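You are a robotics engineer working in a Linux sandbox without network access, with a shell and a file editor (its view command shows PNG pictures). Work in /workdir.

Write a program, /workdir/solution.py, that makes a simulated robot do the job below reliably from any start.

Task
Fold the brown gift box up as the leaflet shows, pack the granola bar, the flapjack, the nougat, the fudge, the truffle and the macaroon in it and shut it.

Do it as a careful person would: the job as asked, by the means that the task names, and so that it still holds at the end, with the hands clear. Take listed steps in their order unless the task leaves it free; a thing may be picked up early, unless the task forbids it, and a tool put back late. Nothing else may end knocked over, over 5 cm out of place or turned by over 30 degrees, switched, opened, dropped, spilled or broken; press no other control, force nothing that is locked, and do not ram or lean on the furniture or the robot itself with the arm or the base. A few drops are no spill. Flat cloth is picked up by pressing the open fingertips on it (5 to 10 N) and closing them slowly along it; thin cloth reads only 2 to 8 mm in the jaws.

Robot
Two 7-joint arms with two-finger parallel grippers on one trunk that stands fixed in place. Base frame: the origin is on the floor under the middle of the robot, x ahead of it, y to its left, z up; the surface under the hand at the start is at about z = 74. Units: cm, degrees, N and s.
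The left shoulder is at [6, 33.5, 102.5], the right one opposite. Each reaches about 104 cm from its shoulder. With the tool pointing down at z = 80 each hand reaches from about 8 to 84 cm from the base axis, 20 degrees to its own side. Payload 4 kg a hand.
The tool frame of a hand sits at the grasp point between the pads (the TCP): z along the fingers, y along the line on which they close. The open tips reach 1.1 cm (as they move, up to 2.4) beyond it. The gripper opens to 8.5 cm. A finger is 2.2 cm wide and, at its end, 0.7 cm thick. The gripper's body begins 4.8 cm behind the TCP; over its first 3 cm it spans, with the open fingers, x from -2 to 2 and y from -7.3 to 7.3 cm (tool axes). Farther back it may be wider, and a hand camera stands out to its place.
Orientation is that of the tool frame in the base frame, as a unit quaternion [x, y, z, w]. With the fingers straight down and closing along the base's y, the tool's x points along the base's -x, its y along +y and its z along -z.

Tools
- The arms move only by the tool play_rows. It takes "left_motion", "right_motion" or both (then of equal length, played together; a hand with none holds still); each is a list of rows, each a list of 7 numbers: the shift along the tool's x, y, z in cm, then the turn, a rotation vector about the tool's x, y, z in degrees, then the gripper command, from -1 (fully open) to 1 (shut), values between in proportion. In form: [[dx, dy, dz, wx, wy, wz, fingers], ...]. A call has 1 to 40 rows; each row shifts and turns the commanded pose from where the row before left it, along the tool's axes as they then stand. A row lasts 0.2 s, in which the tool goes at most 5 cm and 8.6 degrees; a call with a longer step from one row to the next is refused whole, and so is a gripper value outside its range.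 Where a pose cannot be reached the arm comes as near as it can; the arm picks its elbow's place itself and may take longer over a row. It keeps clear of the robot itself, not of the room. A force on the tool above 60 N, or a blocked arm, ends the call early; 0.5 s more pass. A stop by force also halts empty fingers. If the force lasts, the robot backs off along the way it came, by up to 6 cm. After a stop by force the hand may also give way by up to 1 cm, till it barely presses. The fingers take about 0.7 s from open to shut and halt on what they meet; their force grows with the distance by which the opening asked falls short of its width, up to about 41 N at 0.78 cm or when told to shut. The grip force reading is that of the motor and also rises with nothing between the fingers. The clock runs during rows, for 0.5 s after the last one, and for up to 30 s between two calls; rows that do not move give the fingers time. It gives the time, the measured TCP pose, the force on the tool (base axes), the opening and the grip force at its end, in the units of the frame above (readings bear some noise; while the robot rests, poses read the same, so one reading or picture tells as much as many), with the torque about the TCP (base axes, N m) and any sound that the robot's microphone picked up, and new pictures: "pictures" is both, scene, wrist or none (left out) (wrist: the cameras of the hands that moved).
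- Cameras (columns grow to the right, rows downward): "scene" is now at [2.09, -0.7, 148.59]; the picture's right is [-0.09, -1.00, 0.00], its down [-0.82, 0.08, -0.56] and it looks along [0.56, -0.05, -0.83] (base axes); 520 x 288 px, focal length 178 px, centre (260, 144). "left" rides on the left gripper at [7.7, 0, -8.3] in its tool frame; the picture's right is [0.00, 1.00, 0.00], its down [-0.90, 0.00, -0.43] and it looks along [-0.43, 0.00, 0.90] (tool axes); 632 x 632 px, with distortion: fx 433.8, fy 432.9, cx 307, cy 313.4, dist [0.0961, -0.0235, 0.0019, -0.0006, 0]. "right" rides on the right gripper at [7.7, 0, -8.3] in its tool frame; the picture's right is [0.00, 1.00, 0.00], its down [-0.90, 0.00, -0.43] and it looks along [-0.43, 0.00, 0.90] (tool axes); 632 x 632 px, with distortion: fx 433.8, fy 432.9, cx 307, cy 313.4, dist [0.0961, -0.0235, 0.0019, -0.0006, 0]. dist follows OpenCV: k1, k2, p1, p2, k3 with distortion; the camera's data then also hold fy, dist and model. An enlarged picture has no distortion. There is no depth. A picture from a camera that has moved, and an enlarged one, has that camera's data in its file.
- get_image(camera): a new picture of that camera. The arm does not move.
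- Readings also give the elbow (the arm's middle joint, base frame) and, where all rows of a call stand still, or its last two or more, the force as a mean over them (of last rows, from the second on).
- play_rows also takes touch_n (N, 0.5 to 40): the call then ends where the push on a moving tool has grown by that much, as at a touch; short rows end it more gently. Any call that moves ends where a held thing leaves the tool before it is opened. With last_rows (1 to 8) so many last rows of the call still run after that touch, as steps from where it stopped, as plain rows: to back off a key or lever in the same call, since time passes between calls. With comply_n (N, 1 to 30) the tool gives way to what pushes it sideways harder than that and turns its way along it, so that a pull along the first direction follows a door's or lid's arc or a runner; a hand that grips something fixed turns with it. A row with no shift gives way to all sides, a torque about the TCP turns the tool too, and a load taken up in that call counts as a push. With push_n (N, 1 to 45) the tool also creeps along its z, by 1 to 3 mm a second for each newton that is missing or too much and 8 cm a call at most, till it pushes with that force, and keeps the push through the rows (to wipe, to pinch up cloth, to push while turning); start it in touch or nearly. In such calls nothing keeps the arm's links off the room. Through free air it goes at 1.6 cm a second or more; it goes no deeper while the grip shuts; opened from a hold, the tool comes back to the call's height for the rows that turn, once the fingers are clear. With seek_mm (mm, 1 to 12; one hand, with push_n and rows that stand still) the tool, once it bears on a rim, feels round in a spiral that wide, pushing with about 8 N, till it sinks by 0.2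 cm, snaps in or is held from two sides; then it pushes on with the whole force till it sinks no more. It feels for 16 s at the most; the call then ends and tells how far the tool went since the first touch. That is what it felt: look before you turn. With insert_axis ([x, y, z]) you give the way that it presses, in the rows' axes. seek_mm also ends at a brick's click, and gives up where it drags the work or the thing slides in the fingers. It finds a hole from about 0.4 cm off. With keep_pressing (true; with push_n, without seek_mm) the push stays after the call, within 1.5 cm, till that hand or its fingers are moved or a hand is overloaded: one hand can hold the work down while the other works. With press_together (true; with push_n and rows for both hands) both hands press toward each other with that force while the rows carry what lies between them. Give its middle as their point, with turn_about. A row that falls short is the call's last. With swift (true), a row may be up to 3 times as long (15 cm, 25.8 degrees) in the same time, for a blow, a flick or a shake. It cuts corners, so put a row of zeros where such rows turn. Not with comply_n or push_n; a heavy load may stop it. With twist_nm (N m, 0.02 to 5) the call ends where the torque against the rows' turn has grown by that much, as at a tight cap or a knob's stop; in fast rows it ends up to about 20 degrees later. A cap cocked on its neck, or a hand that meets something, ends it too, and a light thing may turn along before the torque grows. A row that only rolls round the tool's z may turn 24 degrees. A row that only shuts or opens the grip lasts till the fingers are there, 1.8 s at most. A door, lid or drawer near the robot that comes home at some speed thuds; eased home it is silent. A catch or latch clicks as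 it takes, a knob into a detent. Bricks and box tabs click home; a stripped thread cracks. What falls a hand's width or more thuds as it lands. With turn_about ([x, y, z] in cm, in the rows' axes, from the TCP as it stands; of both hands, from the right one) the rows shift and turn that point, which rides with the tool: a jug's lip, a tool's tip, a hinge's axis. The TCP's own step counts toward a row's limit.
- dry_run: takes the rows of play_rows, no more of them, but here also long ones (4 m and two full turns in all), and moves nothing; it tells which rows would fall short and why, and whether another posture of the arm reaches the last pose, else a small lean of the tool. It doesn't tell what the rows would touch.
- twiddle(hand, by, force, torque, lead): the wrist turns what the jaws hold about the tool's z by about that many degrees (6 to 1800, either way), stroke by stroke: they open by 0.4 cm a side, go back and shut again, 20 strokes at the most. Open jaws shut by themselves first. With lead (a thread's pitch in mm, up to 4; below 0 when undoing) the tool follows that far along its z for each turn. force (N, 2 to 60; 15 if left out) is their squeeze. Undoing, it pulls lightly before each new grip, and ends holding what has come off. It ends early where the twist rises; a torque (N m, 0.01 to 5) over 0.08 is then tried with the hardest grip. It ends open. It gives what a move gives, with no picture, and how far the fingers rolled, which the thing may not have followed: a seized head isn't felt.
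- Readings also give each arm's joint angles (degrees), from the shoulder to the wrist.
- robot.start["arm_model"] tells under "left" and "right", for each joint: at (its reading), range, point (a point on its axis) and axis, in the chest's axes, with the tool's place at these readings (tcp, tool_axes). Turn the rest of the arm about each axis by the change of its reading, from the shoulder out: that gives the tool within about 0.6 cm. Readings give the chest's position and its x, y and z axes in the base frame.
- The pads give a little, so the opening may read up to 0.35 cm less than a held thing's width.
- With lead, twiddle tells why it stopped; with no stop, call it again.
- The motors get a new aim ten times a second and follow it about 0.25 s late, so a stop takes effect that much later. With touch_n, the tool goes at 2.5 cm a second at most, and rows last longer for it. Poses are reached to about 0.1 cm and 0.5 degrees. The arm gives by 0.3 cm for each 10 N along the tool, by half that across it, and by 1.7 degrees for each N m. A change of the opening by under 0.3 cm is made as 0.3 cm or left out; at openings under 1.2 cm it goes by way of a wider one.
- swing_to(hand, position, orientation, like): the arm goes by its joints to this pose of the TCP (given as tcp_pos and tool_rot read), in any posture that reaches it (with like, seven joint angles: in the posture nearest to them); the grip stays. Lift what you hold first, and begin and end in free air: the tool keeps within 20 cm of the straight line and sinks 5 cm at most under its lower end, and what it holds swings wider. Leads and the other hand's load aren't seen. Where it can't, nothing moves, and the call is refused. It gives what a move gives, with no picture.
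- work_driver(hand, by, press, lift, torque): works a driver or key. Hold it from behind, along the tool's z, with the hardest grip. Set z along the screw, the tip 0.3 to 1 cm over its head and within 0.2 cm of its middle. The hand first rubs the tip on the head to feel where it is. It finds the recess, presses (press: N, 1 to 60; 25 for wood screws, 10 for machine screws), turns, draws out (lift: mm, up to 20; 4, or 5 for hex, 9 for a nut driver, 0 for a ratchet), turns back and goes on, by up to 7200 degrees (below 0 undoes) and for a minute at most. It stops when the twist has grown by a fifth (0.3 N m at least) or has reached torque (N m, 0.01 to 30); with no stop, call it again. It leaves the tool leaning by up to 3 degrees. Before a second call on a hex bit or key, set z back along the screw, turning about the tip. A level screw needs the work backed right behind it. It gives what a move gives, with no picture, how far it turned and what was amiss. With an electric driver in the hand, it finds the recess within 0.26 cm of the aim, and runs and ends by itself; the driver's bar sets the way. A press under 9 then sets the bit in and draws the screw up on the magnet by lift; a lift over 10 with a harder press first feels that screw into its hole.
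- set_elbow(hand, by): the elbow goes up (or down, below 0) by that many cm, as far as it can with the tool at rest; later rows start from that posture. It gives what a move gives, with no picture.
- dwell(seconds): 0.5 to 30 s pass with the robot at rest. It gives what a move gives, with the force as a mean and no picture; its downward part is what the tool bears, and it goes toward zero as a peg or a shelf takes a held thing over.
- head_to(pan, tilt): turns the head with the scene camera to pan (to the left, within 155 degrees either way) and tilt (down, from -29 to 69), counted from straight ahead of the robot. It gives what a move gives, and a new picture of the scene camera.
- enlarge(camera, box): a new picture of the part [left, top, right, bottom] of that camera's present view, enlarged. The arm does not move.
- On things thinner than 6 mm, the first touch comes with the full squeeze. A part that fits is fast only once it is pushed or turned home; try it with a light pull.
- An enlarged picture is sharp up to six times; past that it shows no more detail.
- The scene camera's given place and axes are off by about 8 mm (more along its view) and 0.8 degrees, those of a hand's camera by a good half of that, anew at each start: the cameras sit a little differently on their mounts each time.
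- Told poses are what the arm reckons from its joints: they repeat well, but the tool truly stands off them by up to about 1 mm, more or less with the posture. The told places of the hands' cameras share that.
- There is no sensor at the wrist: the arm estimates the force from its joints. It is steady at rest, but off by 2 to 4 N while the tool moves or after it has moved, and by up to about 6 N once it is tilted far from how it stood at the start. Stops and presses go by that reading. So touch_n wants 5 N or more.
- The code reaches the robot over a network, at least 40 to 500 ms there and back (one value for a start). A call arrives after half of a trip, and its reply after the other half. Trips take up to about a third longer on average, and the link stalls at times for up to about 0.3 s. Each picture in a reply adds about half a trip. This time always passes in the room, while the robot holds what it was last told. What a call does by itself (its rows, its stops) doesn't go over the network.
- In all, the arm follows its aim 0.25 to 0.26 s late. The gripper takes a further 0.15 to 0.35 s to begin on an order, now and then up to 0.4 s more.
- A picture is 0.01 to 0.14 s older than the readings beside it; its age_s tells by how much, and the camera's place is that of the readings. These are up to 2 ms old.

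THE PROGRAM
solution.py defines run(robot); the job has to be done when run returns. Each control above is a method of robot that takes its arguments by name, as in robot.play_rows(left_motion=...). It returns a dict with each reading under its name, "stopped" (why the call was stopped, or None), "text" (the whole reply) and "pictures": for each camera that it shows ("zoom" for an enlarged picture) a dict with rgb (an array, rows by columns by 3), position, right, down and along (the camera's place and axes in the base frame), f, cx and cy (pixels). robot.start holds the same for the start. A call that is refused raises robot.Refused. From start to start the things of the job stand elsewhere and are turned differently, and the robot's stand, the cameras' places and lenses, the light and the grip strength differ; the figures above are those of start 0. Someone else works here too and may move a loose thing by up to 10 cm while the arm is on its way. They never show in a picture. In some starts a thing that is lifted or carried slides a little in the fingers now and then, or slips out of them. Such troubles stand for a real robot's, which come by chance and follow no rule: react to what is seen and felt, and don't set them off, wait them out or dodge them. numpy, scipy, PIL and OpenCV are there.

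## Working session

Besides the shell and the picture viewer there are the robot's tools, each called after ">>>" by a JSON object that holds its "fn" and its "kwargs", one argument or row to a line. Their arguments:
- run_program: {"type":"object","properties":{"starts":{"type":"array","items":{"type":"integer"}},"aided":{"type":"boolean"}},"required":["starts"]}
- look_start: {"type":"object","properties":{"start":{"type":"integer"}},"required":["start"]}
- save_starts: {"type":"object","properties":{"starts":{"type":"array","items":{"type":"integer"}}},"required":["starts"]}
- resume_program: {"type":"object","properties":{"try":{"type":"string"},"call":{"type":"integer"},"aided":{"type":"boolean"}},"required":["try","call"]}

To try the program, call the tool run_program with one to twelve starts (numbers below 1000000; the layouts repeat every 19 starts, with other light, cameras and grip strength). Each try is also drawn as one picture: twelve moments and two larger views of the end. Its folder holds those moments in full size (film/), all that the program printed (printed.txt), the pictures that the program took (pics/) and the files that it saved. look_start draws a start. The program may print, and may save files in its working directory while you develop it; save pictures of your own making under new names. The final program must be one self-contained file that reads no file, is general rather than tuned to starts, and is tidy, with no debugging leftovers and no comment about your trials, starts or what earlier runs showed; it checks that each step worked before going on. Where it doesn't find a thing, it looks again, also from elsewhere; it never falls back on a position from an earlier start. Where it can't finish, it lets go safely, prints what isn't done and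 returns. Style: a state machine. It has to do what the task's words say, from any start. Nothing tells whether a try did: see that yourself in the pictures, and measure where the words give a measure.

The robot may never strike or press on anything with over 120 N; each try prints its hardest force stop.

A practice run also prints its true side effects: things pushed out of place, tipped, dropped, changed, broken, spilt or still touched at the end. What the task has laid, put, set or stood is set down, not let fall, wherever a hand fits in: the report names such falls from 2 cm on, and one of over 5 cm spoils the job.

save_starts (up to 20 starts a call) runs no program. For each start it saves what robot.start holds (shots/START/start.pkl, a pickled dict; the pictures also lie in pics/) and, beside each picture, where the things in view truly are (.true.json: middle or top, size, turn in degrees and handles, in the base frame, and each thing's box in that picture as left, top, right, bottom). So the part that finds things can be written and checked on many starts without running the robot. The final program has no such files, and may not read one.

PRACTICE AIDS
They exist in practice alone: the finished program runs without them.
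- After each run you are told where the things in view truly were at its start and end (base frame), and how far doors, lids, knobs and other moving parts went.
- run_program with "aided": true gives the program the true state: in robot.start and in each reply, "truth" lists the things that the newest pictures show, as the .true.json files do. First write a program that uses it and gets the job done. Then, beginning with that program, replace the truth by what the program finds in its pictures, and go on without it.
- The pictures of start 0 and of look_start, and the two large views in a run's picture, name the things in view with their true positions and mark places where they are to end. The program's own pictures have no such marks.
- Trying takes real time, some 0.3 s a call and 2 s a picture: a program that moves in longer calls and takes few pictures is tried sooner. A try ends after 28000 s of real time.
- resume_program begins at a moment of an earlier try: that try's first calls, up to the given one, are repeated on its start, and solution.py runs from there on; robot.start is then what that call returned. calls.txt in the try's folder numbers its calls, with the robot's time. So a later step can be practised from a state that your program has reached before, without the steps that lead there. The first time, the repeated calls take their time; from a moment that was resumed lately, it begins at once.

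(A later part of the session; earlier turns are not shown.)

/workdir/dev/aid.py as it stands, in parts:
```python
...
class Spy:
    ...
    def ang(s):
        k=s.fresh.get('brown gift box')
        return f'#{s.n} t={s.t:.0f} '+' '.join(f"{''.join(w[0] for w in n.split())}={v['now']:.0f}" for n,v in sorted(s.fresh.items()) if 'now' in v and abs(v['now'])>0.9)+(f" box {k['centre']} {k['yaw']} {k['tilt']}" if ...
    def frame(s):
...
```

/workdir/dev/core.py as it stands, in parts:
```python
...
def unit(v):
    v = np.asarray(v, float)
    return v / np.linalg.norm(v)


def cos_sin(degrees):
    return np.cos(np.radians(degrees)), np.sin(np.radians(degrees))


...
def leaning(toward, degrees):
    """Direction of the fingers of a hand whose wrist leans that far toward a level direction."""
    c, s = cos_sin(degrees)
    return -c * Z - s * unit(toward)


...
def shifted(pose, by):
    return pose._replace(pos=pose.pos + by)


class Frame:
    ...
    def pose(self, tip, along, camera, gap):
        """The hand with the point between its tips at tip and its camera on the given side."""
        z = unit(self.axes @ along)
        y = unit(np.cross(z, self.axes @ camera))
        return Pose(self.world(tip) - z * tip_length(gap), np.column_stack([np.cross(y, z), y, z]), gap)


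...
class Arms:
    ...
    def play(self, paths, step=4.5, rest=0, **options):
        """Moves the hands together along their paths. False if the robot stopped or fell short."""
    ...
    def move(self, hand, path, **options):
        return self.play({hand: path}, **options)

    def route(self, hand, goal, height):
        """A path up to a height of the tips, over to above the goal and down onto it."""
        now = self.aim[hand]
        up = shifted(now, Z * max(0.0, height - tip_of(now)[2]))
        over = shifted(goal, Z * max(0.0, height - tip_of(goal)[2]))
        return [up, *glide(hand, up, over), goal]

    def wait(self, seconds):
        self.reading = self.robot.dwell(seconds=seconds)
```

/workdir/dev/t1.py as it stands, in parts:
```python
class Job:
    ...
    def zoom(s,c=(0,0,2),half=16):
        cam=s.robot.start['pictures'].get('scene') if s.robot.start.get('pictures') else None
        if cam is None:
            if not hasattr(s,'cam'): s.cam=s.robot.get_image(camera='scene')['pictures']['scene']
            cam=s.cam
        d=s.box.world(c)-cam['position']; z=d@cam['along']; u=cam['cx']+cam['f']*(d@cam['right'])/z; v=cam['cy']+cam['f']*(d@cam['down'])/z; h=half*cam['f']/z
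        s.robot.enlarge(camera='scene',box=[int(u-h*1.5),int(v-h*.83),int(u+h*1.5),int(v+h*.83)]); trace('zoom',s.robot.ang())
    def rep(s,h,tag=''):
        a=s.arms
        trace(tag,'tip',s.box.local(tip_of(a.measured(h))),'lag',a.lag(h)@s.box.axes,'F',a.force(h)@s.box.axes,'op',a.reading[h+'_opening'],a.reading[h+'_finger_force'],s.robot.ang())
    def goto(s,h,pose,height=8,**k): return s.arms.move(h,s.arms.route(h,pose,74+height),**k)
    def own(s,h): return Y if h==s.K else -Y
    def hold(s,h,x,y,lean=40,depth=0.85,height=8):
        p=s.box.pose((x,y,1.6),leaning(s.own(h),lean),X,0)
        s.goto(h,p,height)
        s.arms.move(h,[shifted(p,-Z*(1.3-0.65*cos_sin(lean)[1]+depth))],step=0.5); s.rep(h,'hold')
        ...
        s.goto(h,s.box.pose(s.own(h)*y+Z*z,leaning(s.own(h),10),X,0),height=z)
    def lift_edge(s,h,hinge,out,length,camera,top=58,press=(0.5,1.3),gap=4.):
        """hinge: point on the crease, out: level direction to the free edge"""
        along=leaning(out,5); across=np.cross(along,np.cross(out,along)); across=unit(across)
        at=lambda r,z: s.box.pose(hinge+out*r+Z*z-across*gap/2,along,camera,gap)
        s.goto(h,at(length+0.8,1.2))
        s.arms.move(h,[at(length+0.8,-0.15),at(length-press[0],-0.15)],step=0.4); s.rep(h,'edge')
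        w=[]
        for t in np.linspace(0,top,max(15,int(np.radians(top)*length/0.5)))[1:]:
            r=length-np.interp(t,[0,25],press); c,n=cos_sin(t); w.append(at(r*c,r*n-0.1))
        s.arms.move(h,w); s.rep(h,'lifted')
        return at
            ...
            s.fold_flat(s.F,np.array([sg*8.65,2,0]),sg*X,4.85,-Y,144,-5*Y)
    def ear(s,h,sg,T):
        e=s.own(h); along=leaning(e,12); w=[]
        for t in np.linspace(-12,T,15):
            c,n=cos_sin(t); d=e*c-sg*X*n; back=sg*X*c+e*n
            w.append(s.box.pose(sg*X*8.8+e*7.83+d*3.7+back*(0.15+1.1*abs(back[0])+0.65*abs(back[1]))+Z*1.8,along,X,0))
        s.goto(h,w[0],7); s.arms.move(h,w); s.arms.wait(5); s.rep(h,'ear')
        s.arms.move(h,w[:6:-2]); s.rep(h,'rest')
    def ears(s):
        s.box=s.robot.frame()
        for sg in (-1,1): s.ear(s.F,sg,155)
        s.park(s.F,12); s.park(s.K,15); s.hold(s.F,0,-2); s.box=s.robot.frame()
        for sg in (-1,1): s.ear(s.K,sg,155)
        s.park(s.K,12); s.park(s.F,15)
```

```bash
cd /workdir && cat dev/e8.py dev/e5.py; ls runs; cat dev/pr; cat runs/013_start9/log.txt | cut -c1-260 | tail -40; cat runs/010_start9/printed.txt | cut -c1-220 | tail -40
```

```text
def run(robot):
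    s=Job(robot)
    s.arms.play({h:s.arms.route(h,Frame([0,0,0]).pose((45,y,95),-Z,X,0),95) for h,y in(('left',20),('right',-8))})
    trace(s.arms.reading['text'])
    for pan,tilt in((-50,15),(-90,25),(0,10),(60,15)):
        robot.head_to(pan=pan,tilt=tilt)
    r=robot.dry_run(right_motion=[[0,0,0,0,0,90,0],[0,0,0,0,0,90,0],[0,0,0,0,0,90,0]]); trace(r)
    r=robot.dry_run(right_motion=[[0,-25,0,0,0,0,0]]); trace(r)
    r=robot.dry_run(right_motion=[[0,5,0,0,0,0,0]]); trace(r)
def run(robot):
    t0=time.time()
    b=Bot(robot); B=truebox(b)
    RL=rot(Y,-25)@rot(X,-35)@D; R=rot(Y,5)@rot(Z,-90)@D; g=4; off=(0,2,0)
    b.go(left=[B.pose((-0.5,0,4),RL,0)],right=[B.pose((15.3,0,4),R,g)],hold=2)
    b.angles(cam='left')
    b.go(left=[B.pose((-0.5,0,1.2),RL,0)],right=[B.pose((14,0,0.5),R,g,off)]); 
    b.go(left=[B.pose((-0.5,0,-0.2),RL,0)],step=0.3,hold=2); rep(b,B,'left')
    z0=-0.15; dx=0.5
    b.go(right=[B.pose((14,0,z0),R,g,off),B.pose((13.5-dx,0,z0),R,g,off)],step=0.3,hold=2); rep(b,B,'right')
    for ts in ((3,6,10),(15,20),(25,30),(35,40),(45,50),(55,60)):
        w=[]
        for t in ts:
            r=4.85-dx-0.8*min(1,t/25); c,s=cs(t); w.append(B.pose((8.65+r*c,0,z0+0.05+r*s),R,g,off))
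        b.go(right=w,hold=2); rep(b,B,'right',t)
    b.go(right=[B.pose((14.5,0,3),R,g,off)],step=1,hold=2); rep(b,B,'right','off')
    R=D;g=0;off=(1.1,0,0)
    b.go(right=[B.pose((16,0,4),R,g,off)],hold=2); rep(b,B,'right','off')
    if b.truth['right side']['now']<8: return
    for T,wait in ((90,0),(90,0),(90,6),(110,0),(130,0),(150,0)):
        B=truebox(b); a=b.truth['right side']['now']; w=[]
        for t in np.linspace(a,T,12):
            c,s=cs(t)
            if t<90: pt=(8.65+4.85*c+0.14*s,0,max(0.1,0.14+4.85*s-1.2))
            else: pt=(8.65+3.8*c+0.14*s,0,0.14+3.8*s-0.14*c)
            if not w: w.append(B.pose(np.add(pt,(1,0,0)),R,g,off))
            w.append(B.pose(pt,R,g,off))
        b.go(right=w,step=1,hold=2+wait*5); rep(b,B,'right',T)
        b.go(right=w[::-2]+[B.pose((14.5,0,2),R,g,off)],step=1.5,hold=2); rep(b,B,'right','off')
    b.note(robot.dwell(seconds=10)); print(ang(b))
    print(time.time()-t0)
002_start1
003_start9
004_start9
005_start3
006_start9
007_start9
008_start9
009_start28
009_start47
009_start9
010_start9
011_start9
012_start9
013_start9
#!/bin/bash
n=$(ls /workdir/runs | tail -1 | cut -d_ -f1)
for d in /workdir/runs/${n}_*; do echo "== $d"; cat $d/log.txt | cut -c1-${1:-170}; done
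time_s: 6.0
left_tcp_pos: [44.96, 19.9, 97.48]
left_tool_rot: [1.0, 0.002, -0.002, 0.001]
left_wrist_force: [-0.4, -1.0, -0.6]
left_moment: [-0.1, -0.09, 0.13]
left_opening: 0.0
left_finger_force: 18.8
left_joint angles: [21.7, 18.0, 4.6, 98.6, -1.8, 63.6, -16.7]
left_elbow: [18.3, 28.7, 142.49]
right_tcp_pos: [45.03, -8.02, 97.45]
right_tool_rot: [1.0, 0.001, -0.003, 0.0]
right_wrist_force: [-0.2, -0.3, -1.1]
right_moment: [0.06, -0.04, -0.1]
right_opening: 0.0
right_finger_force: 18.4
right_joint angles: [25.7, 25.2, -10.0, 88.1, 4.4, 67.3, -36.4]
right_elbow: [22.32, -25.82, 140.6]
left joints allow a turn about the tool's z of: [260.0, -220.0]
right joints allow a turn about the tool's z of: [200.0, -260.0]
chest position: [-0.02, -0.0, 102.48]
chest axes: [[1.0, 0.0, 0.0], [0.0, 1.0, 0.0], [0.0, 0.0, 1.0]]
head pan, tilt: [4.0, 58.8]
{'stopped': None, 'text': 'right hand would fall short: row 3 (row 3: joint 6, 7 at its end (1 is at the shoulder); short by 0.2 cm and 66.0 degrees; another posture of the arm reaches the last pose)', 'right hand would fall short': 'row 3 (row 3: joint 6, 7 a
{'stopped': None, 'text': 'right hand would fall short: row 1 (row 1: the arm would meet the other arm; short by 7.4 cm and 0.0 degrees; no clear posture reaches the last pose from here; it does with the tool turned by [15.0, 0.0, 0.0] degrees about the base a
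{'stopped': None, 'text': 'every row is in reach', 'every row is in reach': '', 'truth': [{'name': 'brown gift box', 'centre': [39.9, -2.8, 74.1], 'size': [17.3, 16.3, 0.3], 'yaw': 2.0, 'tilt': 0, 'foot_top_z': [74.0, 74.3]}, {'name': 'granola bar', 'centre': 
```

View /workdir/start0/pics/000_scene.png

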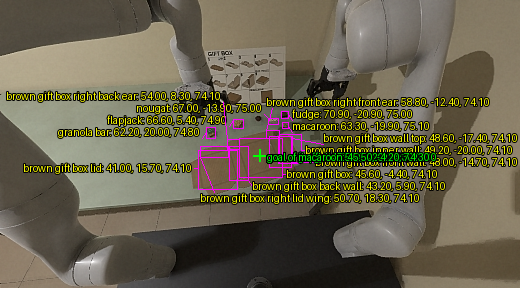

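```bash
cd /workdir && python - <<'E'
import re
s=open('dev/t1.py').read()
s=s.replace("""a.reading[h+'_finger_force'],s.robot.ang())""","""'elb',round(a.reading['right_elbow'][1]),s.robot.ang())""")
i=s.index("    def lift_edge"); j=s.index("    def ear(")
s=s[:i]+'''    def lift_edge(s,h,hinge,out,length,camera,top=58,press=(1.0,1.4),gap=4.,side=0):
        """hinge: point on the crease, out: level direction to the free edge"""
        along=unit(leaning(out,5)+np.tan(np.radians(side))*camera); across=unit(out-along*(out@along))
        low=0.75*cos_sin(side)[1]+0.35*(1-cos_sin(side)[0])
        at=lambda r,z: s.box.pose(hinge+out*r+Z*(z+low)-across*gap/2,along,np.cross(across,along)*np.sign(np.cross(across,along)@camera),gap)
        s.goto(h,at(length+0.8,1.2))
        s.arms.move(h,[at(length+0.8,-0.15),at(length-press[0],-0.15)],step=0.3,rest=2); s.rep(h,'edge')
        w=[]
        for t in np.r_[2,4,7,np.arange(10,top+1,4)]:
            r=length-np.interp(t,[0,25],press); c,n=cos_sin(t); w.append(at(r*c,r*n-0.1))
        s.arms.move(h,w[:8],rest=2); s.rep(h,'half')
        s.arms.move(h,w[8:],rest=8); s.rep(h,'lifted')
        return at
    def push_arc(s,at,length,a0,a1,bite=1.1):
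        w=[]
        for t in np.linspace(a0,a1,int(abs(a1-a0)/9)+2):
            c,n=cos_sin(t)
            if t<90: w.append(at(length*c+0.15*n,max(0.15,0.15+length*n-bite)))
            else: w.append(at((length-bite)*c+0.15*n,0.15+(length-bite)*n-0.15*c))
        return w
    def fold_flat(s,h,hinge,out,length,camera,T,shift,gap=4.,wait=7,**k):
        at=s.lift_edge(h,hinge,out,length,camera,**k)
        s.arms.move(h,[at(length*0.85,length*0.55),at(length+0.5,length*0.4)],step=0.8); s.rep(h,'off')
        s.box=s.robot.frame()
        at2=lambda r,z: shifted(at(r,z),s.box.axes@shift)
        s.arms.move(h,[at2(length+0.6,0.5)]+s.push_arc(at2,length,18,T),step=1.5); s.arms.wait(wait); s.rep(h,'over')
        s.arms.move(h,s.push_arc(at2,length,T,70)[::2]+[at2(2.2,length+1)]); s.rep(h,'rest')
    def sides(s,**k):
        s.hold(s.K,0,1.5,lean=45,depth=1.5)
        for sg in (1,-1):
            s.box=s.robot.frame()
            s.fold_flat(s.F,np.array([sg*8.65,-1.5,0]),sg*X,4.85,Y,146,-4.5*Y,**k)
'''+s[j:]
open('dev/t1.py','w').write(s)
E
cat > dev/e7.py <<'E'
def run(robot):
    s=Job(robot)
    v=int(round(s.box.origin[0]))
    s.arms.play({h:s.arms.route(h,s.box.pose(s.own(h)*d+Z*16,-Z,X,0),92) for h,d in((s.F,10),(s.K,16))})
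    s.sides(side={40:0,42:15,37:15,47:0}[v]); s.zoom(half=12)
    s.ears(); s.zoom(half=12)
E
cat > dev/mk <<'E'
#!/bin/bash
cd /workdir; cat dev/core.py dev/aid.py dev/t1.py "$@" > solution.py; python -m py_compile solution.py
E
chmod +x dev/mk; dev/mk dev/e7.py
```

```text
(no output)
```

>>> {"fn": "run_program", "kwargs": {
  "starts": [9,10,13,14],
  "aided": true
}}

```text
start 9: the program ran to its end; ended at 147 s after 43 calls; force stops 0; side effects: none; picture: runs/014_start9/film.png
truly, at the start (base frame, cm): brown gift box middle [39.9, -2.8, 74.1], turned 2.0 degrees; granola bar middle [65.5, 21.9, 74.8], turned 134.0 degrees; brown gift box inside top [39.9, -2.6, 74.3], turned 2.0 degrees; flapjack middle [58.9, 7.9, 74.9], turned 7.0 degrees; nougat middle [57.1, -19.9, 75.0], turned 150.0 degrees; fudge middle [67.4, -6.0, 75.0], turned 7.0 degrees; truffle middle [64.5, -23.3, 75.1], turned 149.0 degrees; macaroon middle [60.0, -6.2, 75.1], turned 59.0 degrees; brown gift box back wall middle [39.6, 7.8, 74.1], turned to -0.0 degrees (shut 90.0, open 0.0); brown gift box lid middle [39.3, 17.8, 74.1], turned to 0.0 degrees (shut 90.0, open 0.0); brown gift box right lid wing middle [49.3, 18.4, 74.1], turned to 0.0 degrees (shut 90.0, open 0.0); brown gift box right back ear middle [50.6, 8.0, 74.1], turned to 0.0 degrees (shut 90.0, open 0.0); brown gift box inner wall middle [40.3, -18.8, 74.1], turned to 0.0 degrees (shut 90.0, open 0.0); brown gift box wall top middle [40.3, -16.1, 74.1], turned to -0.0 degrees (shut 90.0, open 0.0); brown gift box lid flap middle [39.0, 27.4, 74.1], turned to 0.0 degrees (shut 90.0, open 0.0); brown gift box left lid wing middle [29.2, 17.9, 74.1], turned to 0.0 degrees (shut 90.0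, open 0.0)
truly, at the end (base frame, cm): brown gift box middle [40.0, -2.8, 74.2], turned 2.0 degrees; granola bar middle [65.5, 21.9, 74.8], turned 134.0 degrees; brown gift box inside top [40.0, -2.6, 74.3], turned 2.0 degrees; flapjack middle [58.9, 7.9, 74.9], turned 7.0 degrees; nougat middle [57.1, -19.9, 75.0], turned 150.0 degrees; fudge middle [67.4, -6.0, 75.0], turned 7.0 degrees; truffle middle [64.5, -23.3, 75.1], turned 149.0 degrees; macaroon middle [60.0, -6.2, 75.1], turned 59.0 degrees; brown gift box inner wall middle [40.6, -18.8, 74.2], turned to -0.0 degrees (shut 90.0, open 0.0); brown gift box back wall middle [39.7, 7.8, 74.2], turned to -0.0 degrees (shut 90.0, open 0.0); brown gift box wall top middle [40.5, -16.1, 74.2], turned to -0.0 degrees (shut 90.0, open 0.0); brown gift box front wall middle [40.4, -13.4, 74.2], turned to 0.0 degrees (shut 90.0, open 0.0); brown gift box lid middle [39.3, 17.8, 74.1], turned to 0.0 degrees (shut 90.0, open 0.0); brown gift box left back ear middle [28.6, 7.3, 74.2], turned to 0.1 degrees (shut 90.0, open 0.0); brown gift box right back ear middle [50.7, 8.1, 74.2], turned to 0.0 degrees (shut 90.0, open 0.0); brown gift box right front ear middle [51.4, -13.2, 74.2], turned to 0.0 degrees (shut 90.0, open 0.0)
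truly, parts that move: brown gift box back wall turns from 90 (shut) to 0 (open) degrees: -0 at the start, -0 to -0 on the way, -0 at the end; brown gift box lid turns from 90 (shut) to 0 (open) degrees: 0 at the start, 0 to 0 on the way, 0 at the end; brown gift box right lid wing turns from 90 (shut) to 0 (open) degrees: 0 at the start, 0 to 0 on the way, 0 at the end; brown gift box right back ear turns from 90 (shut) to 0 (open) degrees: 0 at the start, 0 to 0 on the way, 0 at the end; brown gift box inner wall turns from 90 (shut) to 0 (open) degrees: 0 at the start, 0 to 0 on the way, -0 at the end; brown gift box wall top turns from 90 (shut) to 0 (open) degrees: -0 at the start, -0 to -0 on the way, -0 at the end; brown gift box lid flap turns from 90 (shut) to 0 (open) degrees: 0 at the start, 0 to 0 on the way, 0 at the end; brown gift box left lid wing turns from 90 (shut) to 0 (open) degrees: 0 at the start, 0 to 0 on the way, 0 at the end

start 10: the program ran to its end; ended at 137 s after 43 calls; force stops 0; side effects: none; picture: runs/014_start10/film.png
truly, at the start (base frame, cm): brown gift box middle [41.8, -7.4, 74.1], turned 2.0 degrees; granola bar middle [67.0, 10.9, 74.8], turned 177.0 degrees; brown gift box inside top [41.8, -7.2, 74.3], turned 2.0 degrees; flapjack middle [60.2, 11.6, 74.9], turned 103.0 degrees; nougat middle [54.3, -31.0, 75.0], turned -69.0 degrees; fudge middle [67.8, -18.8, 75.0], turned -131.0 degrees; truffle middle [60.0, -15.5, 75.1], turned -11.0 degrees; macaroon middle [65.5, -0.5, 75.1], turned -177.0 degrees; brown gift box right front ear middle [53.2, -17.9, 74.1], turned to -0.0 degrees (shut 90.0, open 0.0); brown gift box inner wall middle [42.3, -23.4, 74.1], turned to 0.0 degrees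 (shut 90.0, open 0.0); brown gift box wall top middle [42.2, -20.7, 74.1], turned to -0.0 degrees (shut 90.0, open 0.0); brown gift box front wall middle [42.1, -18.0, 74.1], turned to -0.0 degrees (shut 90.0, open 0.0); brown gift box right lid wing middle [51.3, 13.8, 74.1], turned to 0.0 degrees (shut 90.0, open 0.0); brown gift box right back ear middle [52.6, 3.4, 74.1], turned to 0.0 degrees (shut 90.0, open 0.0); brown gift box lid middle [41.3, 13.2, 74.1], turned to 0.0 degrees (shut 90.0, open 0.0); brown gift box back wall middle [41.6, 3.2, 74.1], turned to -0.0 degrees (shut 90.0, open 0.0)
truly, at the end (base frame, cm): brown gift box middle [41.9, -7.5, 74.2], turned 1.0 degrees; granola bar middle [67.0, 10.9, 74.8], turned 177.0 degrees; brown gift box inside top [41.8, -7.3, 74.3], turned 1.0 degrees; flapjack middle [60.2, 11.6, 74.9], turned 103.0 degrees; nougat middle [54.3, -31.0, 75.0], turned -69.0 degrees; fudge middle [67.8, -18.8, 75.0], turned -131.0 degrees; truffle middle [60.0, -15.5, 75.1], turned -11.0 degrees; macaroon middle [65.5, -0.5, 75.1], turned -177.0 degrees; brown gift box inner wall middle [42.2, -23.5, 74.2], turned to -0.0 degrees (shut 90.0, open 0.0); brown gift box wall top middle [42.1, -20.8, 74.2], turned to -0.0 degrees (shut 90.0, open 0.0); brown gift box back wall middle [41.7, 3.1, 74.2], turned to 0.0 degrees (shut 90.0, open 0.0); brown gift box front wall middle [42.1, -18.1, 74.2], turned to 0.0 degrees (shut 90.0, open 0.0); brown gift box lid middle [41.5, 13.1, 74.2], turned to -0.0 degrees (shut 90.0, open 0.0); brown gift box left back ear middle [30.6, 2.8, 74.2], turned to 0.0 degrees (shut 90.0, open 0.0); brown gift box right back ear middle [52.7, 3.2, 74.2], turned to 0.0 degrees (shut 90.0,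 open 0.0); brown gift box left front ear middle [31.0, -18.4, 74.2], turned to 0.0 degrees (shut 90.0, open 0.0)
truly, parts that move: brown gift box right front ear turns from 90 (shut) to 0 (open) degrees: -0 at the start, -0 to -0 on the way, 0 at the end; brown gift box inner wall turns from 90 (shut) to 0 (open) degrees: 0 at the start, 0 to 0 on the way, -0 at the end; brown gift box wall top turns from 90 (shut) to 0 (open) degrees: -0 at the start, -0 to -0 on the way, -0 at the end; brown gift box front wall turns from 90 (shut) to 0 (open) degrees: -0 at the start, -0 to -0 on the way, 0 at the end; brown gift box right lid wing turns from 90 (shut) to 0 (open) degrees: 0 at the start, 0 to 0 on the way, 0 at the end; brown gift box right back ear turns from 90 (shut) to 0 (open) degrees: 0 at the start, 0 to 0 on the way, 0 at the end; brown gift box lid turns from 90 (shut) to 0 (open) degrees: 0 at the start, 0 to 0 on the way, -0 at the end; brown gift box back wall turns from 90 (shut) to 0 (open) degrees: -0 at the start, -0 to -0 on the way, 0 at the end

start 13: the program ran to its end; ended at 131 s after 43 calls; force stops 0; side effects: none; picture: runs/014_start13/film.png
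truly, at the start (base frame, cm): brown gift box middle [37.1, -3.2, 74.1], turned 2.0 degrees; granola bar middle [54.4, 30.2, 74.8], turned -29.0 degrees; brown gift box inside top [37.1, -3.1, 74.3], turned 2.0 degrees; flapjack middle [68.0, 6.1, 74.9], turned 5.0 degrees; nougat middle [61.3, -13.5, 75.0], turned -16.0 degrees; fudge middle [53.0, -25.4, 75.0], turned -44.0 degrees; truffle middle [54.0, 19.5, 75.1], turned -157.0 degrees; macaroon middle [58.8, -20.8, 75.1], turned -86.0 degrees; brown gift box right front ear middle [48.5, -13.6, 74.1], turned to -0.0 degrees (shut 90.0, open 0.0); brown gift box inner wall middle [37.7, -19.2, 74.1], turned to 0.0 degrees (shut 90.0, open 0.0); brown gift box wall top middle [37.6, -16.6, 74.1], turned to -0.0 degrees (shut 90.0, open 0.0); brown gift box front wall middle [37.5, -13.8, 74.1], turned to -0.0 degrees (shut 90.0, open 0.0); brown gift box right lid wing middle [46.4, 18.0, 74.1], turned to 0.0 degrees (shut 90.0, open 0.0); brown gift box right side middle [48.2, -2.8, 74.1], turned to 0.0 degrees (shut 90.0, open 0.0); brown gift box right back ear middle [47.8, 7.7, 74.1], turned to 0.0 degrees (shut 90.0, open 0.0); brown gift box left front ear middle [26.4, -14.4, 74.1], turned to -0.0 degrees (shut 90.0, open 0.0)
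truly, at the end (base frame, cm): brown gift box middle [38.2, -3.2, 74.2], turned 3.0 degrees; granola bar middle [54.4, 30.2, 74.8], turned -29.0 degrees; brown gift box inside top [38.2, -3.0, 74.3], turned 3.0 degrees; flapjack middle [68.0, 6.1, 74.9], turned 5.0 degrees; nougat middle [61.3, -13.5, 75.0], turned -16.0 degrees; fudge middle [53.0, -25.4, 75.0], turned -44.0 degrees; truffle middle [54.0, 19.5, 75.1], turned -157.0 degrees; macaroon middle [58.8, -20.8, 75.1], turned -86.0 degrees; brown gift box inner wall middle [39.0, -19.2, 74.2], turned to -0.0 degrees (shut 90.0, open 0.0); brown gift box back wall middle [37.6, 7.4, 74.2], turned to 0.0 degrees (shut 90.0, open 0.0); brown gift box wall top middle [38.9, -16.5, 74.2], turned to -0.0 degrees (shut 90.0, open 0.0); brown gift box front wall middle [38.8, -13.7, 74.2], turned to 0.0 degrees (shut 90.0, open 0.0); brown gift box lid middle [37.1, 17.4, 74.2], turned to -0.0 degrees (shut 90.0, open 0.0); brown gift box right back ear middle [48.7, 7.9, 74.2], turned to 0.0 degrees (shut 90.0, open 0.0); brown gift box left back ear middle [26.6, 6.8, 74.2], turned to 0.0 degrees (shut 90.0, open 0.0); brown gift box right front ear middle [49.8, -13.3, 74.2], turned to -0.0 degrees (shut 90.0, open 0.0)
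truly, parts that move: brown gift box right front ear turns from 90 (shut) to 0 (open) degrees: -0 at the start, -0 to -0 on the way, -0 at the end; brown gift box inner wall turns from 90 (shut) to 0 (open) degrees: 0 at the start, 0 to 0 on the way, -0 at the end; brown gift box wall top turns from 90 (shut) to 0 (open) degrees: -0 at the start, -0 to -0 on the way, -0 at the end; brown gift box front wall turns from 90 (shut) to 0 (open) degrees: -0 at the start, -0 to -0 on the way, 0 at the end; brown gift box right lid wing turns from 90 (shut) to 0 (open) degrees: 0 at the start, 0 to 0 on the way, 0 at the end; brown gift box right side turns from 90 (shut) to 0 (open) degrees: 0 at the start, 0 to 1.3 on the way, 1.2 at the end; brown gift box right back ear turns from 90 (shut) to 0 (open) degrees: 0 at the start, 0 to 0 on the way, 0 at the end; brown gift box left front ear turns from 90 (shut) to 0 (open) degrees: -0 at the start, -0 to -0 on the way, 0 at the end

start 14: the program ran to its end; ended at 139 s after 43 calls; force stops 0; side effects: none; picture: runs/014_start14/film.png
truly, at the start (base frame, cm): brown gift box middle [46.7, -3.3, 74.1], turned -174.0 degrees; granola bar middle [60.5, 17.6, 74.8], turned -135.0 degrees; brown gift box inside top [46.7, -3.5, 74.3], turned -174.0 degrees; flapjack middle [69.1, 14.8, 74.9], turned -3.0 degrees; nougat middle [66.0, -16.9, 75.0], turned 130.0 degrees; fudge middle [68.4, 6.7, 75.0], turned 86.0 degrees; truffle middle [68.7, -2.4, 75.1], turned 14.0 degrees; macaroon middle [74.2, -31.6, 75.1], turned 136.0 degrees; brown gift box right lid wing middle [38.7, -25.1, 74.1], turned to 0.0 degrees (shut 90.0, open 0.0); brown gift box right back ear middle [36.7, -14.8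, 74.1], turned to 0.0 degrees (shut 90.0, open 0.0); brown gift box inner wall middle [45.2, 12.6, 74.1], turned to 0.0 degrees (shut 90.0, open 0.0); brown gift box lid middle [48.7, -23.8, 74.1], turned to 0.0 degrees (shut 90.0, open 0.0); brown gift box back wall middle [47.7, -13.8, 74.1], turned to -0.0 degrees (shut 90.0, open 0.0); brown gift box wall top middle [45.4, 10.0, 74.1], turned to -0.0 degrees (shut 90.0, open 0.0); brown gift box front wall middle [45.7, 7.2, 74.1], turned to -0.0 degrees (shut 90.0, open 0.0); brown gift box right front ear middle [34.7, 6.3, 74.1], turned to -0.0 degrees (shut 90.0, open 0.0)
truly, at the end (base frame, cm): brown gift box middle [46.8, -3.3, 74.2], turned -174.0 degrees; granola bar middle [60.5, 17.6, 74.8], turned -135.0 degrees; brown gift box inside top [46.9, -3.5, 74.3], turned -174.0 degrees; flapjack middle [69.1, 14.8, 74.9], turned -3.0 degrees; nougat middle [66.0, -16.9, 75.0], turned 130.0 degrees; fudge middle [68.4, 6.7, 75.0], turned 86.0 degrees; truffle middle [68.7, -2.4, 75.1], turned 14.0 degrees; brown gift box left back ear middle [54.2, -10.5, 77.1], turned to 87.8 degrees (shut 90.0, open 0.0); brown gift box inner wall middle [45.2, 12.6, 74.2], turned to -0.0 degrees (shut 90.0, open 0.0); brown gift box back wall middle [47.9, -13.8, 74.2], turned to 0.0 degrees (shut 90.0, open 0.0); brown gift box wall top middle [45.5, 10.0, 74.2], turned to -0.0 degrees (shut 90.0, open 0.0); brown gift box left front ear middle [52.4, 5.3, 77.2], turned to 87.5 degrees (shut 90.0, open 0.0); brown gift box front wall middle [45.8, 7.2, 74.2], turned to 0.0 degrees (shut 90.0, open 0.0); brown gift box lid middle [48.9, -23.8, 74.2], turned to -0.0 degrees (shut 90.0, open 0.0); brown gift box right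 back ear middle [36.9, -14.9, 74.2], turned to 0.1 degrees (shut 90.0, open 0.0); brown gift box right front ear middle [34.8, 6.3, 74.2], turned to 0.0 degrees (shut 90.0, open 0.0)
truly, parts that move: brown gift box right lid wing turns from 90 (shut) to 0 (open) degrees: 0 at the start, 0 to 0 on the way, 0 at the end; brown gift box right back ear turns from 90 (shut) to 0 (open) degrees: 0 at the start, 0 to 0.1 on the way, 0.1 at the end; brown gift box inner wall turns from 90 (shut) to 0 (open) degrees: 0 at the start, 0 to 0 on the way, -0 at the end; brown gift box lid turns from 90 (shut) to 0 (open) degrees: 0 at the start, 0 to 0 on the way, -0 at the end; brown gift box back wall turns from 90 (shut) to 0 (open) degrees: -0 at the start, -0 to -0 on the way, 0 at the end; brown gift box wall top turns from 90 (shut) to 0 (open) degrees: -0 at the start, -0 to -0 on the way, -0 at the end; brown gift box front wall turns from 90 (shut) to 0 (open) degrees: -0 at the start, -0 to 0.1 on the way, 0 at the end; brown gift box right front ear turns from 90 (shut) to 0 (open) degrees: -0 at the start, -0 to -0 on the way, 0 at the end
```

```bash
cd /workdir && dev/pr 200
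```

```text
== /workdir/runs/014_start10
hold tip [-0.04  1.45  0.6 ] lag [-0.04 -0.04  1.32] F [-1.37  4.64 25.9 ] op 0.0 elb -31 #3 t=10  box [41.8, -7.4, 74.1] 2.0 0
edge tip [11.13 -1.66  0.49] lag [ 0.58 -0.12  0.25] F [10.71  0.21 -0.1 ] op 4.16 elb -37 #5 t=17  box [41.7, -7.5, 74.1] 1.0 0
half tip [ 9.62 -1.55  1.9 ] lag [-0.13 -0.01  0.12] F [-1.32 -0.56 -0.3 ] op 3.99 elb -37 #6 t=20  box [41.5, -7.6, 74.1] 0.0 0
lifted tip [ 8.4  -1.57  3.29] lag [-0.08 -0.02  0.1 ] F [-0.19  0.41 -0.2 ] op 3.99 elb -37 #7 t=24  box [41.5, -7.6, 74.1] 0.0 0
off tip [11.89 -1.57  2.39] lag [-0.11 -0.03  0.08] F [-0.91 -0.18  1.  ] op 3.99 elb -37 #8 t=25  box [41.5, -7.6, 74.1] 0.0 0
over tip [ 3.53 -6.08  2.82] lag [-0.1  -0.03  0.08] F [-1.5   0.31  0.3 ] op 3.99 elb -40 #10 t=38  box [41.5, -7.6, 74.1] 0.0 0
rest tip [ 8.73 -6.03  6.37] lag [-0.13  0.01  0.15] F [-0.3  0.6 -0.3] op 3.99 elb -40 #11 t=40  box [41.5, -7.6, 74.1] 0.0 0
edge tip [-11.84  -1.58   0.37] lag [-1.28 -0.02  0.1 ] F [-18.29   2.68   5.6 ] op 4.39 elb -24 #13 t=46  box [41.5, -7.6, 74.1] 0.0 0
half tip [-9.81 -1.63  1.85] lag [-0.06 -0.09  0.07] F [-0.3 -0.5 -0.6] op 3.99 elb -26 #14 t=48 ls=1 box [41.9, -7.6, 74.1] 1.0 0
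lifted tip [-8.56 -1.61  3.24] lag [-0.08 -0.07  0.05] F [-0.4 -0.3  1. ] op 3.99 elb -28 #15 t=52 ls=1 box [41.9, -7.6, 74.1] 1.0 0
off tip [-12.07  -1.64   2.36] lag [-0.07 -0.1   0.05] F [-0.4 -0.2  0.7] op 3.99 elb -25 #16 t=54 ls=1 box [41.9, -7.6, 74.1] 1.0 0
over tip [-3.7  -6.09  2.78] lag [-0.06 -0.05  0.04] F [-0.11 -0.7  -0.8 ] op 3.99 elb -36 #18 t=66 ls=1 box [41.9, -7.6, 74.1] 1.0 0
rest tip [-8.93 -6.16  6.31] lag [-0.08 -0.11  0.09] F [-1.01 -0.28  0.7 ] op 3.99 elb -36 #19 t=68 ls=1 box [41.9, -7.6, 74.1] 1.0 0
zoom #20 t=68 ls=1 box [41.9, -7.6, 74.1] 1.0 0
ear tip [-6.   -5.16  1.88] lag [-0.05 -0.09  0.08] F [ 0.19 -0.6   0.7 ] op 0.0 elb -30 #23 t=81 ls=1 box [41.9, -7.6, 74.1] 1.0 0
rest tip [-5.3  -9.27  1.89] lag [-0.07 -0.11  0.09] F [0.31 0.69 0.3 ] op 0.0 elb -33 #24 t=83 ls=1 box [41.9, -7.6, 74.1] 1.0 0
ear tip [ 5.87 -5.14  1.85] lag [-0.07 -0.07  0.05] F [-0.5   0.21  0.8 ] op 0.0 elb -30 #27 t=94 ls=1 box [41.9, -7.6, 74.1] 1.0 0
rest tip [ 5.17 -9.2   1.89] lag [-0.06 -0.04  0.09] F [ 0.1 -0.   0.4] op 0.0 elb -34 #28 t=96 ls=1 box [41.9, -7.6, 74.1] 1.0 0
   TEXT 31 the right upper arm leant on something, up to 52 N
   TEXT 31 stopped in row 7 (right hand): the arm was blocked (upper arm on something outside); the commanded pose is now the measured one
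STOP stopped in row 7 (right hand): the arm was blocked (upper arm on something outside); the commanded pose is now the measured one ['right'] [(array([0.11, 0.12, 4.58]), [-24.6, 46.9, -40.9, 120.8, 
   TEXT 32 the right upper arm leant on something, up to 68 N
   TEXT 32 stopped in row 11 (right hand): the arm was blocked (upper arm on something outside); the commanded pose is now the measured one
STOP stopped in row 11 (right hand): the arm was blocked (upper arm on something outside); the commanded pose is now the measured one ['right'] [(array([-0.03,  1.7 ,  2.44]), [-22.3, 53.8, -41.7, 121
hold tip [-0.01 -0.33  2.29] lag [0. 0. 0.] F [-0.09  0.3   0.5 ] op 0.0 elb -47 #32 t=107 ls=1 box [41.9, -7.5, 74.2] 1.0 0
ear tip [-5.95  5.06  1.92] lag [-0.01 -0.01  0.12] F [-0.68  1.11 -1.2 ] op 0.0 elb -47 #35 t=118 ls=1 box [41.9, -7.5, 74.2] 1.0 0
rest tip [-5.27  9.16  1.98] lag [-0.05 -0.    0.17] F [-0.38  1.11 -0.9 ] op 0.0 elb -47 #36 t=119 ls=1 box [41.9, -7.5, 74.2] 1.0 0
ear tip [5.88 5.14 1.9 ] lag [-0.07  0.07  0.1 ] F [-1.11 -0.38 -0.8 ] op 0.0 elb -47 #39 t=131 ls=1 box [41.9, -7.5, 74.2] 1.0 0
rest tip [5.11 9.18 1.99] lag [-0.12  0.01  0.19] F [-0.88  0.82  0.4 ] op 0.0 elb -47 #40 t=132 ls=1 box [41.9, -7.5, 74.2] 1.0 0
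zoom #43 t=136  box [41.9, -7.5, 74.2] 1.0 0
== /workdir/runs/014_start13
hold tip [0.01 1.46 0.62] lag [ 0.01 -0.02  1.34] F [-0.59  5.83 34.3 ] op 0.0 elb -29 #3 t=10  box [37.1, -3.3, 74.1] 2.0 0
edge tip [11.29 -1.58  0.48] lag [ 0.73 -0.03  0.24] F [10.38 -0.68  0.3 ] op 4.13 elb -32 #5 t=17  box [37.1, -3.3, 74.1] 2.0 0
   TEXT 6 stopped in row 3 (right hand): the held thing left the tool; the commanded pose is now the measured one
STOP stopped in row 3 (right hand): the held thing left the tool; the commanded pose is now the measured one ['right'] [(array([ 1.33, -0.07, -1.02]), [2.6, 52.0, -35.4, 96.6, 20.7, 36.1, 50.6], [38.9
half tip [11.13 -1.66  0.76] lag [0. 0. 0.] F [-1.02 -0.66 -1.5 ] op 4.02 elb -32 #6 t=18 rs=1 box [36.8, -3.3, 74.1] 1.0 0
lifted tip [ 8.58 -1.57  3.2 ] lag [ 0.1  -0.02 -0.  ] F [ 0.25 -1.31  0.3 ] op 4.02 elb -33 #7 t=22 rs=1 box [36.8, -3.3, 74.1] 1.0 0
off tip [12.   -1.54  2.31] lag [ 0.    0.01 -0.01] F [ 0.02 -2.2  -0.1 ] op 4.02 elb -33 #8 t=23 rs=1 box [36.8, -3.3, 74.2] 1.0 0
over tip [ 3.65 -6.07  2.74] lag [ 0.03 -0.02 -0.01] F [ 2.26 -1.95 -2.3 ] op 4.02 elb -35 #10 t=35 rs=1 box [36.8, -3.3, 74.2] 1.0 0
rest tip [ 8.88 -6.1   6.25] lag [ 0.02 -0.05  0.03] F [ 0.67 -1.52 -2.7 ] op 4.02 elb -37 #11 t=37 rs=1 box [36.8, -3.3, 74.2] 1.0 0
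edge tip [-10.55  -1.5    0.5 ] lag [-0.03  0.05  0.27] F [-2.13 -1.15  9.9 ] op 4.06 elb -18 #13 t=43 rs=1 box [38.2, -3.0, 74.2] 3.0 0
half tip [-9.7  -1.51  1.78] lag [0.06 0.04 0.  ] F [ 0.38 -0.71 -2.4 ] op 4.02 elb -20 #14 t=46 rs=1 box [38.2, -3.0, 74.2] 3.0 0
lifted tip [-8.48 -1.49  3.2 ] lag [0.01 0.05 0.01] F [-0.79  0.32 -1.9 ] op 4.02 elb -23 #15 t=49 rs=1 box [38.2, -3.0, 74.2] 3.0 0
off tip [-11.96  -1.51   2.32] lag [0.05 0.04 0.01] F [ 0.26 -1.71 -1.  ] op 4.02 elb -19 #16 t=51 rs=1 box [38.2, -3.0, 74.2] 3.0 0
over tip [-3.6  -6.07  2.7 ] lag [ 0.03 -0.02 -0.04] F [ 0.74 -1.24 -0.1 ] op 4.02 elb -25 #18 t=66 rs=1 box [38.2, -3.1, 74.2] 3.0 0
rest tip [-8.86 -6.07  6.22] lag [-0.01 -0.01  0.  ] F [ 0.14 -1.11 -3.6 ] op 4.02 elb -26 #19 t=68 rs=1 box [38.2, -3.1, 74.2] 3.0 0
zoom #20 t=68 rs=1 box [38.2, -3.1, 74.1] 3.0 0
ear tip [-5.92 -5.08  1.73] lag [ 0.04 -0.   -0.07] F [ 2.19 -0.22 -1.  ] op 0.0 elb -18 #23 t=81 rs=1 box [38.2, -3.1, 74.2] 3.0 0
rest tip [-5.22 -9.19  1.77] lag [ 0.01 -0.03 -0.03] F [ 1.08 -0.36 -3.7 ] op 0.0 elb -21 #24 t=82 rs=1 box [38.2, -3.1, 74.1] 3.0 0
ear tip [ 6.   -5.1   1.72] lag [ 0.06 -0.02 -0.08] F [ 1.73 -3.2  -0.7 ] op 0.0 elb -16 #27 t=93 rs=1 box [38.2, -3.1, 74.2] 3.0 0
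rest tip [ 5.23 -9.16  1.78] lag [ 0.01  0.   -0.02] F [ 1.49 -2.08  0.3 ] op 0.0 elb -19 #28 t=94 rs=1 box [38.2, -3.1, 74.1] 3.0 0
STOP None ['left'] [(array([0.04, 0.1 , 1.2 ]), [3.1, 17.7, -27.2, 116.1, -2.2, 42.4, -29.7], [18.51, 32.92, 142.68])]
hold tip [ 0.13 -1.98  0.52] lag [0.13 0.01 0.64] F [ 0.79 -5.75 18.  ] op 0.0 elb -36 #32 t=102 rs=1 box [38.2, -3.1, 74.1] 3.0 0
ear tip [-5.9   5.23  1.77] lag [ 0.04  0.13 -0.03] F [0.54 0.67 0.5 ] op 0.0 elb -36 #35 t=113 rs=1 box [38.2, -3.1, 74.1] 3.0 0
rest tip [-5.22  9.33  1.79] lag [ 0.    0.14 -0.01] F [0.15 0.89 0.1 ] op 0.0 elb -36 #36 t=115 rs=1 box [38.2, -3.1, 74.1] 3.0 0
ear tip [5.99 5.21 1.76] lag [ 0.03  0.11 -0.04] F [0.12 0.29 0.  ] op 0.0 elb -36 #39 t=126 rs=1 box [38.2, -3.1, 74.1] 3.0 0
rest tip [5.19 9.27 1.83] lag [-0.05  0.08  0.03] F [-0.26  0.72  0.1 ] op 0.0 elb -36 #40 t=127 rs=1 box [38.2, -3.1, 74.1] 3.0 0
zoom #43 t=131  box [38.2, -3.2, 74.2] 3.0 0
== /workdir/runs/014_start14
hold tip [0.03 1.48 0.64] lag [ 0.03 -0.    1.36] F [-3.75  6.57 28.8 ] op 0.0 elb -46 #3 t=10  box [46.7, -3.3, 74.1] -174.0 0
edge tip [11.18 -1.52  0.28] lag [ 0.64 -0.02  0.22] F [11.   -0.54  0.3 ] op 4.22 elb -46 #5 t=17 ls=2 box [46.7, -3.2, 74.1] -174.0 0
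half tip [10.59 -1.69  1.85] lag [ 0.79 -0.19  0.22] F [12.96 -2.06  0.9 ] op 4.29 elb -46 #6 t=21 ls=20 box [46.5, -3.2, 74.1] -174.0 0
lifted tip [ 9.35 -1.69  3.61] lag [ 0.81 -0.19  0.57] F [10.69 -2.48  6.5 ] op 4.29 elb -46 #7 t=24 ls=46 box [46.4, -3.2, 74.1] -174.0 0
off tip [11.97 -1.48  2.12] lag [-0.04  0.03  0.  ] F [-0.65  0.44  1.2 ] op 3.99 elb -46 #8 t=27 ls=21 box [46.4, -3.2, 74.1] -174.0 0
over tip [ 3.81 -5.95  2.98] lag [0.15 0.05 0.42] F [ 2.51 -0.82  3.2 ] op 4.09 elb -46 #10 t=39 lbe=-3 lfe=-3 ls=136 box [46.5, -3.2, 74.1] -173.0 0
rest tip [ 8.87 -5.96  6.08] lag [0.01 0.04 0.05] F [ 0.43 -1.96  0.  ] op 3.99 elb -46 #11 t=41 lbe=-1 lfe=-1 ls=80 box [46.5, -3.2, 74.1] -173.0 0
edge tip [-11.19  -1.44   0.17] lag [-0.65  0.06  0.1 ] F [-9.62 -2.12  5.9 ] op 4.29 elb -46 #13 t=47 lbe=-1 ls=80 box [46.6, -3.2, 74.1] -174.0 0
half tip [-9.76 -1.45  1.64] lag [-0.01  0.05  0.05] F [-0.25 -2.14  1.8 ] op 3.99 elb -46 #14 t=50 lbe=-1 ls=80 box [46.9, -3.2, 74.1] -174.0 0
lifted tip [-8.52 -1.4   3.08] lag [-0.04  0.1   0.08] F [-0.79 -1.    1.9 ] op 3.99 elb -46 #15 t=54 lbe=-1 ls=80 box [46.9, -3.2, 74.1] -174.0 0
off tip [-12.05  -1.46   2.19] lag [-0.04  0.04  0.07] F [ 0.75 -1.22  0.9 ] op 3.99 elb -46 #16 t=56 lbe=-1 lfe=-1 ls=80 box [46.9, -3.2, 74.1] -174.0 0
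over tip [-3.64 -5.91  2.6 ] lag [-0.01  0.09  0.05] F [ 0.01 -1.1   0.4 ] op 3.99 elb -46 #18 t=68 lbe=-1 ls=80 box [46.9, -3.2, 74.1] -174.0 0
rest tip [-8.9  -5.96  6.03] lag [-0.04  0.04  0.  ] F [ 0.42 -2.17 -0.7 ] op 3.99 elb -46 #19 t=70 lbe=-1 ls=80 box [46.9, -3.2, 74.1] -174.0 0
zoom #20 t=70 lbe=-1 ls=80 box [46.9, -3.2, 74.1] -174.0 0
ear tip [-6.02 -5.04  1.84] lag [-0.07  0.03  0.04] F [ 1.72 -1.13  1.4 ] op 0.0 elb -46 #23 t=84 lbe=-1 ls=80 box [46.9, -3.1, 74.1] -174.0 0
rest tip [-5.25 -9.15  1.92] lag [-0.02  0.01  0.11] F [0.02 0.81 0.5 ] op 0.0 elb -46 #24 t=85 lbe=-1 ls=80 box [46.9, -3.1, 74.1] -174.0 0
ear tip [ 5.91 -5.09  1.84] lag [-0.04 -0.02  0.04] F [ 0.22 -0.18 -0.5 ] op 0.0 elb -46 #27 t=97 lbe=-1 lfe=150 ls=76 box [46.9, -3.1, 74.1] -174.0 0
rest tip [ 5.21 -9.16  1.86] lag [-0.02 -0.01  0.05] F [-1.25  0.48  1.  ] op 0.0 elb -46 #28 t=98 lbe=-1 lfe=88 ls=76 box [46.9, -3.1, 74.1] -174.0 0
hold tip [ 0.02 -1.97  0.47] lag [0.02 0.02 0.59] F [-1.91 -3.01 14.8 ] op 0.0 elb -33 #32 t=107 lfe=88 ls=76 box [46.8, -3.3, 74.1] -174.0 0
ear tip [-5.94  5.15  1.91] lag [0.01 0.06 0.11] F [0.4  3.05 0.5 ] op 0.0 elb -27 #35 t=118 lfe=88 ls=76 box [46.8, -3.3, 74.1] -174.0 0
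rest tip [-5.18  9.21  1.96] lag [0.04 0.03 0.16] F [0.18 1.22 1.1 ] op 0.0 elb -30 #36 t=120 lfe=88 ls=76 box [46.8, -3.3, 74.1] -174.0 0
ear tip [5.97 5.08 1.94] lag [ 0.02 -0.01  0.14] F [-0.85  3.53  0.6 ] op 0.0 elb -27 #39 t=132 lbe=150 lfe=88 ls=75 box [46.8, -3.3, 74.1] -174.0 0
rest tip [5.19 9.23 1.92] lag [-0.04  0.06  0.12] F [-0.49  0.86 -0.6 ] op 0.0 elb -30 #40 t=134 lbe=88 lfe=88 ls=75 box [46.8, -3.3, 74.1] -174.0 0
zoom #43 t=138 lbe=88 lfe=88 box [46.8, -3.3, 74.2] -174.0 0
== /workdir/runs/014_start9
hold tip [-0.01  1.43  0.61] lag [-0.01 -0.05  1.33] F [-0.64  5.62 27.3 ] op 0.0 elb -28 #3 t=11  box [39.9, -2.8, 74.1] 2.0 0
edge tip [11.18 -1.59  0.2 ] lag [ 0.63 -0.1   0.14] F [10.85 -1.8   0.  ] op 4.22 elb -25 #5 t=18  box [39.8, -2.8, 74.1] 1.0 0
half tip [ 9.66 -1.49  1.55] lag [-0.1   0.01 -0.04] F [-0.23 -0.99 -0.9 ] op 3.99 elb -25 #6 t=21  box [39.5, -2.9, 74.1] 1.0 0
lifted tip [ 8.45 -1.5   2.98] lag [-0.04 -0.   -0.02] F [-1.54 -1.26  0.3 ] op 3.99 elb -25 #7 t=25  box [39.5, -2.9, 74.1] 1.0 0
off tip [11.96 -1.53  2.03] lag [-0.05 -0.03 -0.09] F [-1.41 -0.26 -0.3 ] op 3.99 elb -25 #8 t=27  box [39.5, -2.9, 74.1] 1.0 0
over tip [ 3.59 -6.09  2.54] lag [-0.05 -0.09 -0.01] F [-0.1 -0.1 -0.3] op 3.99 elb -28 #10 t=40  box [39.5, -2.9, 74.1] 1.0 0
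rest tip [ 8.8  -6.05  6.03] lag [-0.07 -0.05  0.  ] F [-0.  -0.4 -1.4] op 3.99 elb -29 #11 t=42  box [39.5, -2.9, 74.1] 1.0 0
edge tip [-11.18  -1.57   0.2 ] lag [-0.63 -0.07  0.13] F [-11.5   0.3   7. ] op 4.29 elb -17 #13 t=49  box [39.6, -2.9, 74.1] 1.0 0
half tip [-10.54  -1.75   1.33] lag [-0.74 -0.24 -0.29] F [-11.92  -1.99  -1.1 ] op 4.22 elb -18 #14 t=52 ls=13 box [40.0, -2.9, 74.1] 2.0 0
lifted tip [-8.48 -1.58  2.95] lag [ 0.   -0.08 -0.05] F [-0.9   0.21  0.3 ] op 3.99 elb -20 #15 t=56  box [40.1, -2.9, 74.1] 2.0 0
off tip [-11.97  -1.63   2.02] lag [ 0.04 -0.12 -0.1 ] F [ 0.19 -0.7   0.2 ] op 3.99 elb -18 #16 t=58  box [40.1, -2.9, 74.1] 2.0 0
over tip [-3.65 -6.05  2.53] lag [-0.02 -0.05 -0.02] F [-0.54 -1.38  0.  ] op 3.99 elb -24 #18 t=72  box [40.1, -2.9, 74.1] 2.0 0
rest tip [-8.94 -6.01  6.  ] lag [-0.08 -0.   -0.03] F [-0.82 -0.57 -1.2 ] op 3.99 elb -25 #19 t=74  box [40.1, -2.9, 74.1] 2.0 0
zoom #20 t=74  box [40.1, -2.9, 74.1] 2.0 0
ear tip [-6.05 -5.13  1.74] lag [-0.1  -0.05 -0.06] F [ 0.46 -1.32 -0.6 ] op 0.0 elb -26 #23 t=88  box [40.1, -2.9, 74.1] 2.0 0
rest tip [-5.33 -9.23  1.81] lag [-0.09 -0.07  0.01] F [ 0.24 -1.71 -0.1 ] op 0.0 elb -29 #24 t=90  box [40.1, -2.9, 74.1] 2.0 0
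ear tip [ 5.86 -5.13  1.73] lag [-0.08 -0.05 -0.07] F [-0.63 -0.88 -0.5 ] op 0.0 elb -27 #27 t=102  box [40.1, -2.9, 74.1] 2.0 0
rest tip [ 5.16 -9.23  1.74] lag [-0.07 -0.07 -0.06] F [-0.44 -1.19 -1.  ] op 0.0 elb -30 #28 t=104  box [40.1, -2.9, 74.1] 2.0 0
   TEXT 31 the right upper arm leant on something, up to 41 N
   TEXT 31 stopped in row 7 (right hand): the arm was blocked (upper arm on something outside); the commanded pose is now the measured one
STOP stopped in row 7 (right hand): the arm was blocked (upper arm on something outside); the commanded pose is now the measured one ['right'] [(array([ 0.02, -0.89,  6.76]), [-18.7, 41.8, -43.9, 122.
   TEXT 32 the right upper arm leant on something, up to 68 N
   TEXT 32 stopped in row 5 (right hand): the arm was blocked (upper arm on something outside); the commanded pose is now the measured one
STOP stopped in row 5 (right hand): the arm was blocked (upper arm on something outside); the commanded pose is now the measured one ['right'] [(array([-0.15, -0.27,  7.55]), [-16.9, 43.0, -42.4, 122.
hold tip [-0.16 -2.39  7.33] lag [0. 0. 0.] F [ 0.8  -0.03  1.1 ] op 0.0 elb -42 #32 t=114  box [40.0, -2.8, 74.2] 2.0 0
ear tip [-5.89  5.03  1.84] lag [ 0.05 -0.05  0.04] F [-0.81  2.63 -1.3 ] op 0.0 elb -42 #35 t=126  box [40.0, -2.8, 74.2] 2.0 0
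rest tip [-5.16  9.07  1.91] lag [ 0.06 -0.09  0.11] F [ 0.49 -0.22 -1.2 ] op 0.0 elb -42 #36 t=128  box [40.0, -2.8, 74.2] 2.0 0
ear tip [5.99 5.03 1.81] lag [ 0.04 -0.05  0.01] F [-0.49  0.42 -1.4 ] op 0.0 elb -42 #39 t=140  box [40.0, -2.8, 74.2] 2.0 0
rest tip [5.18 9.16 1.91] lag [-0.06 -0.01  0.11] F [-0.36  1.31 -2.2 ] op 0.0 elb -42 #40 t=142  box [40.0, -2.8, 74.2] 2.0 0
zoom #43 t=146  box [40.0, -2.8, 74.2] 2.0 0
```

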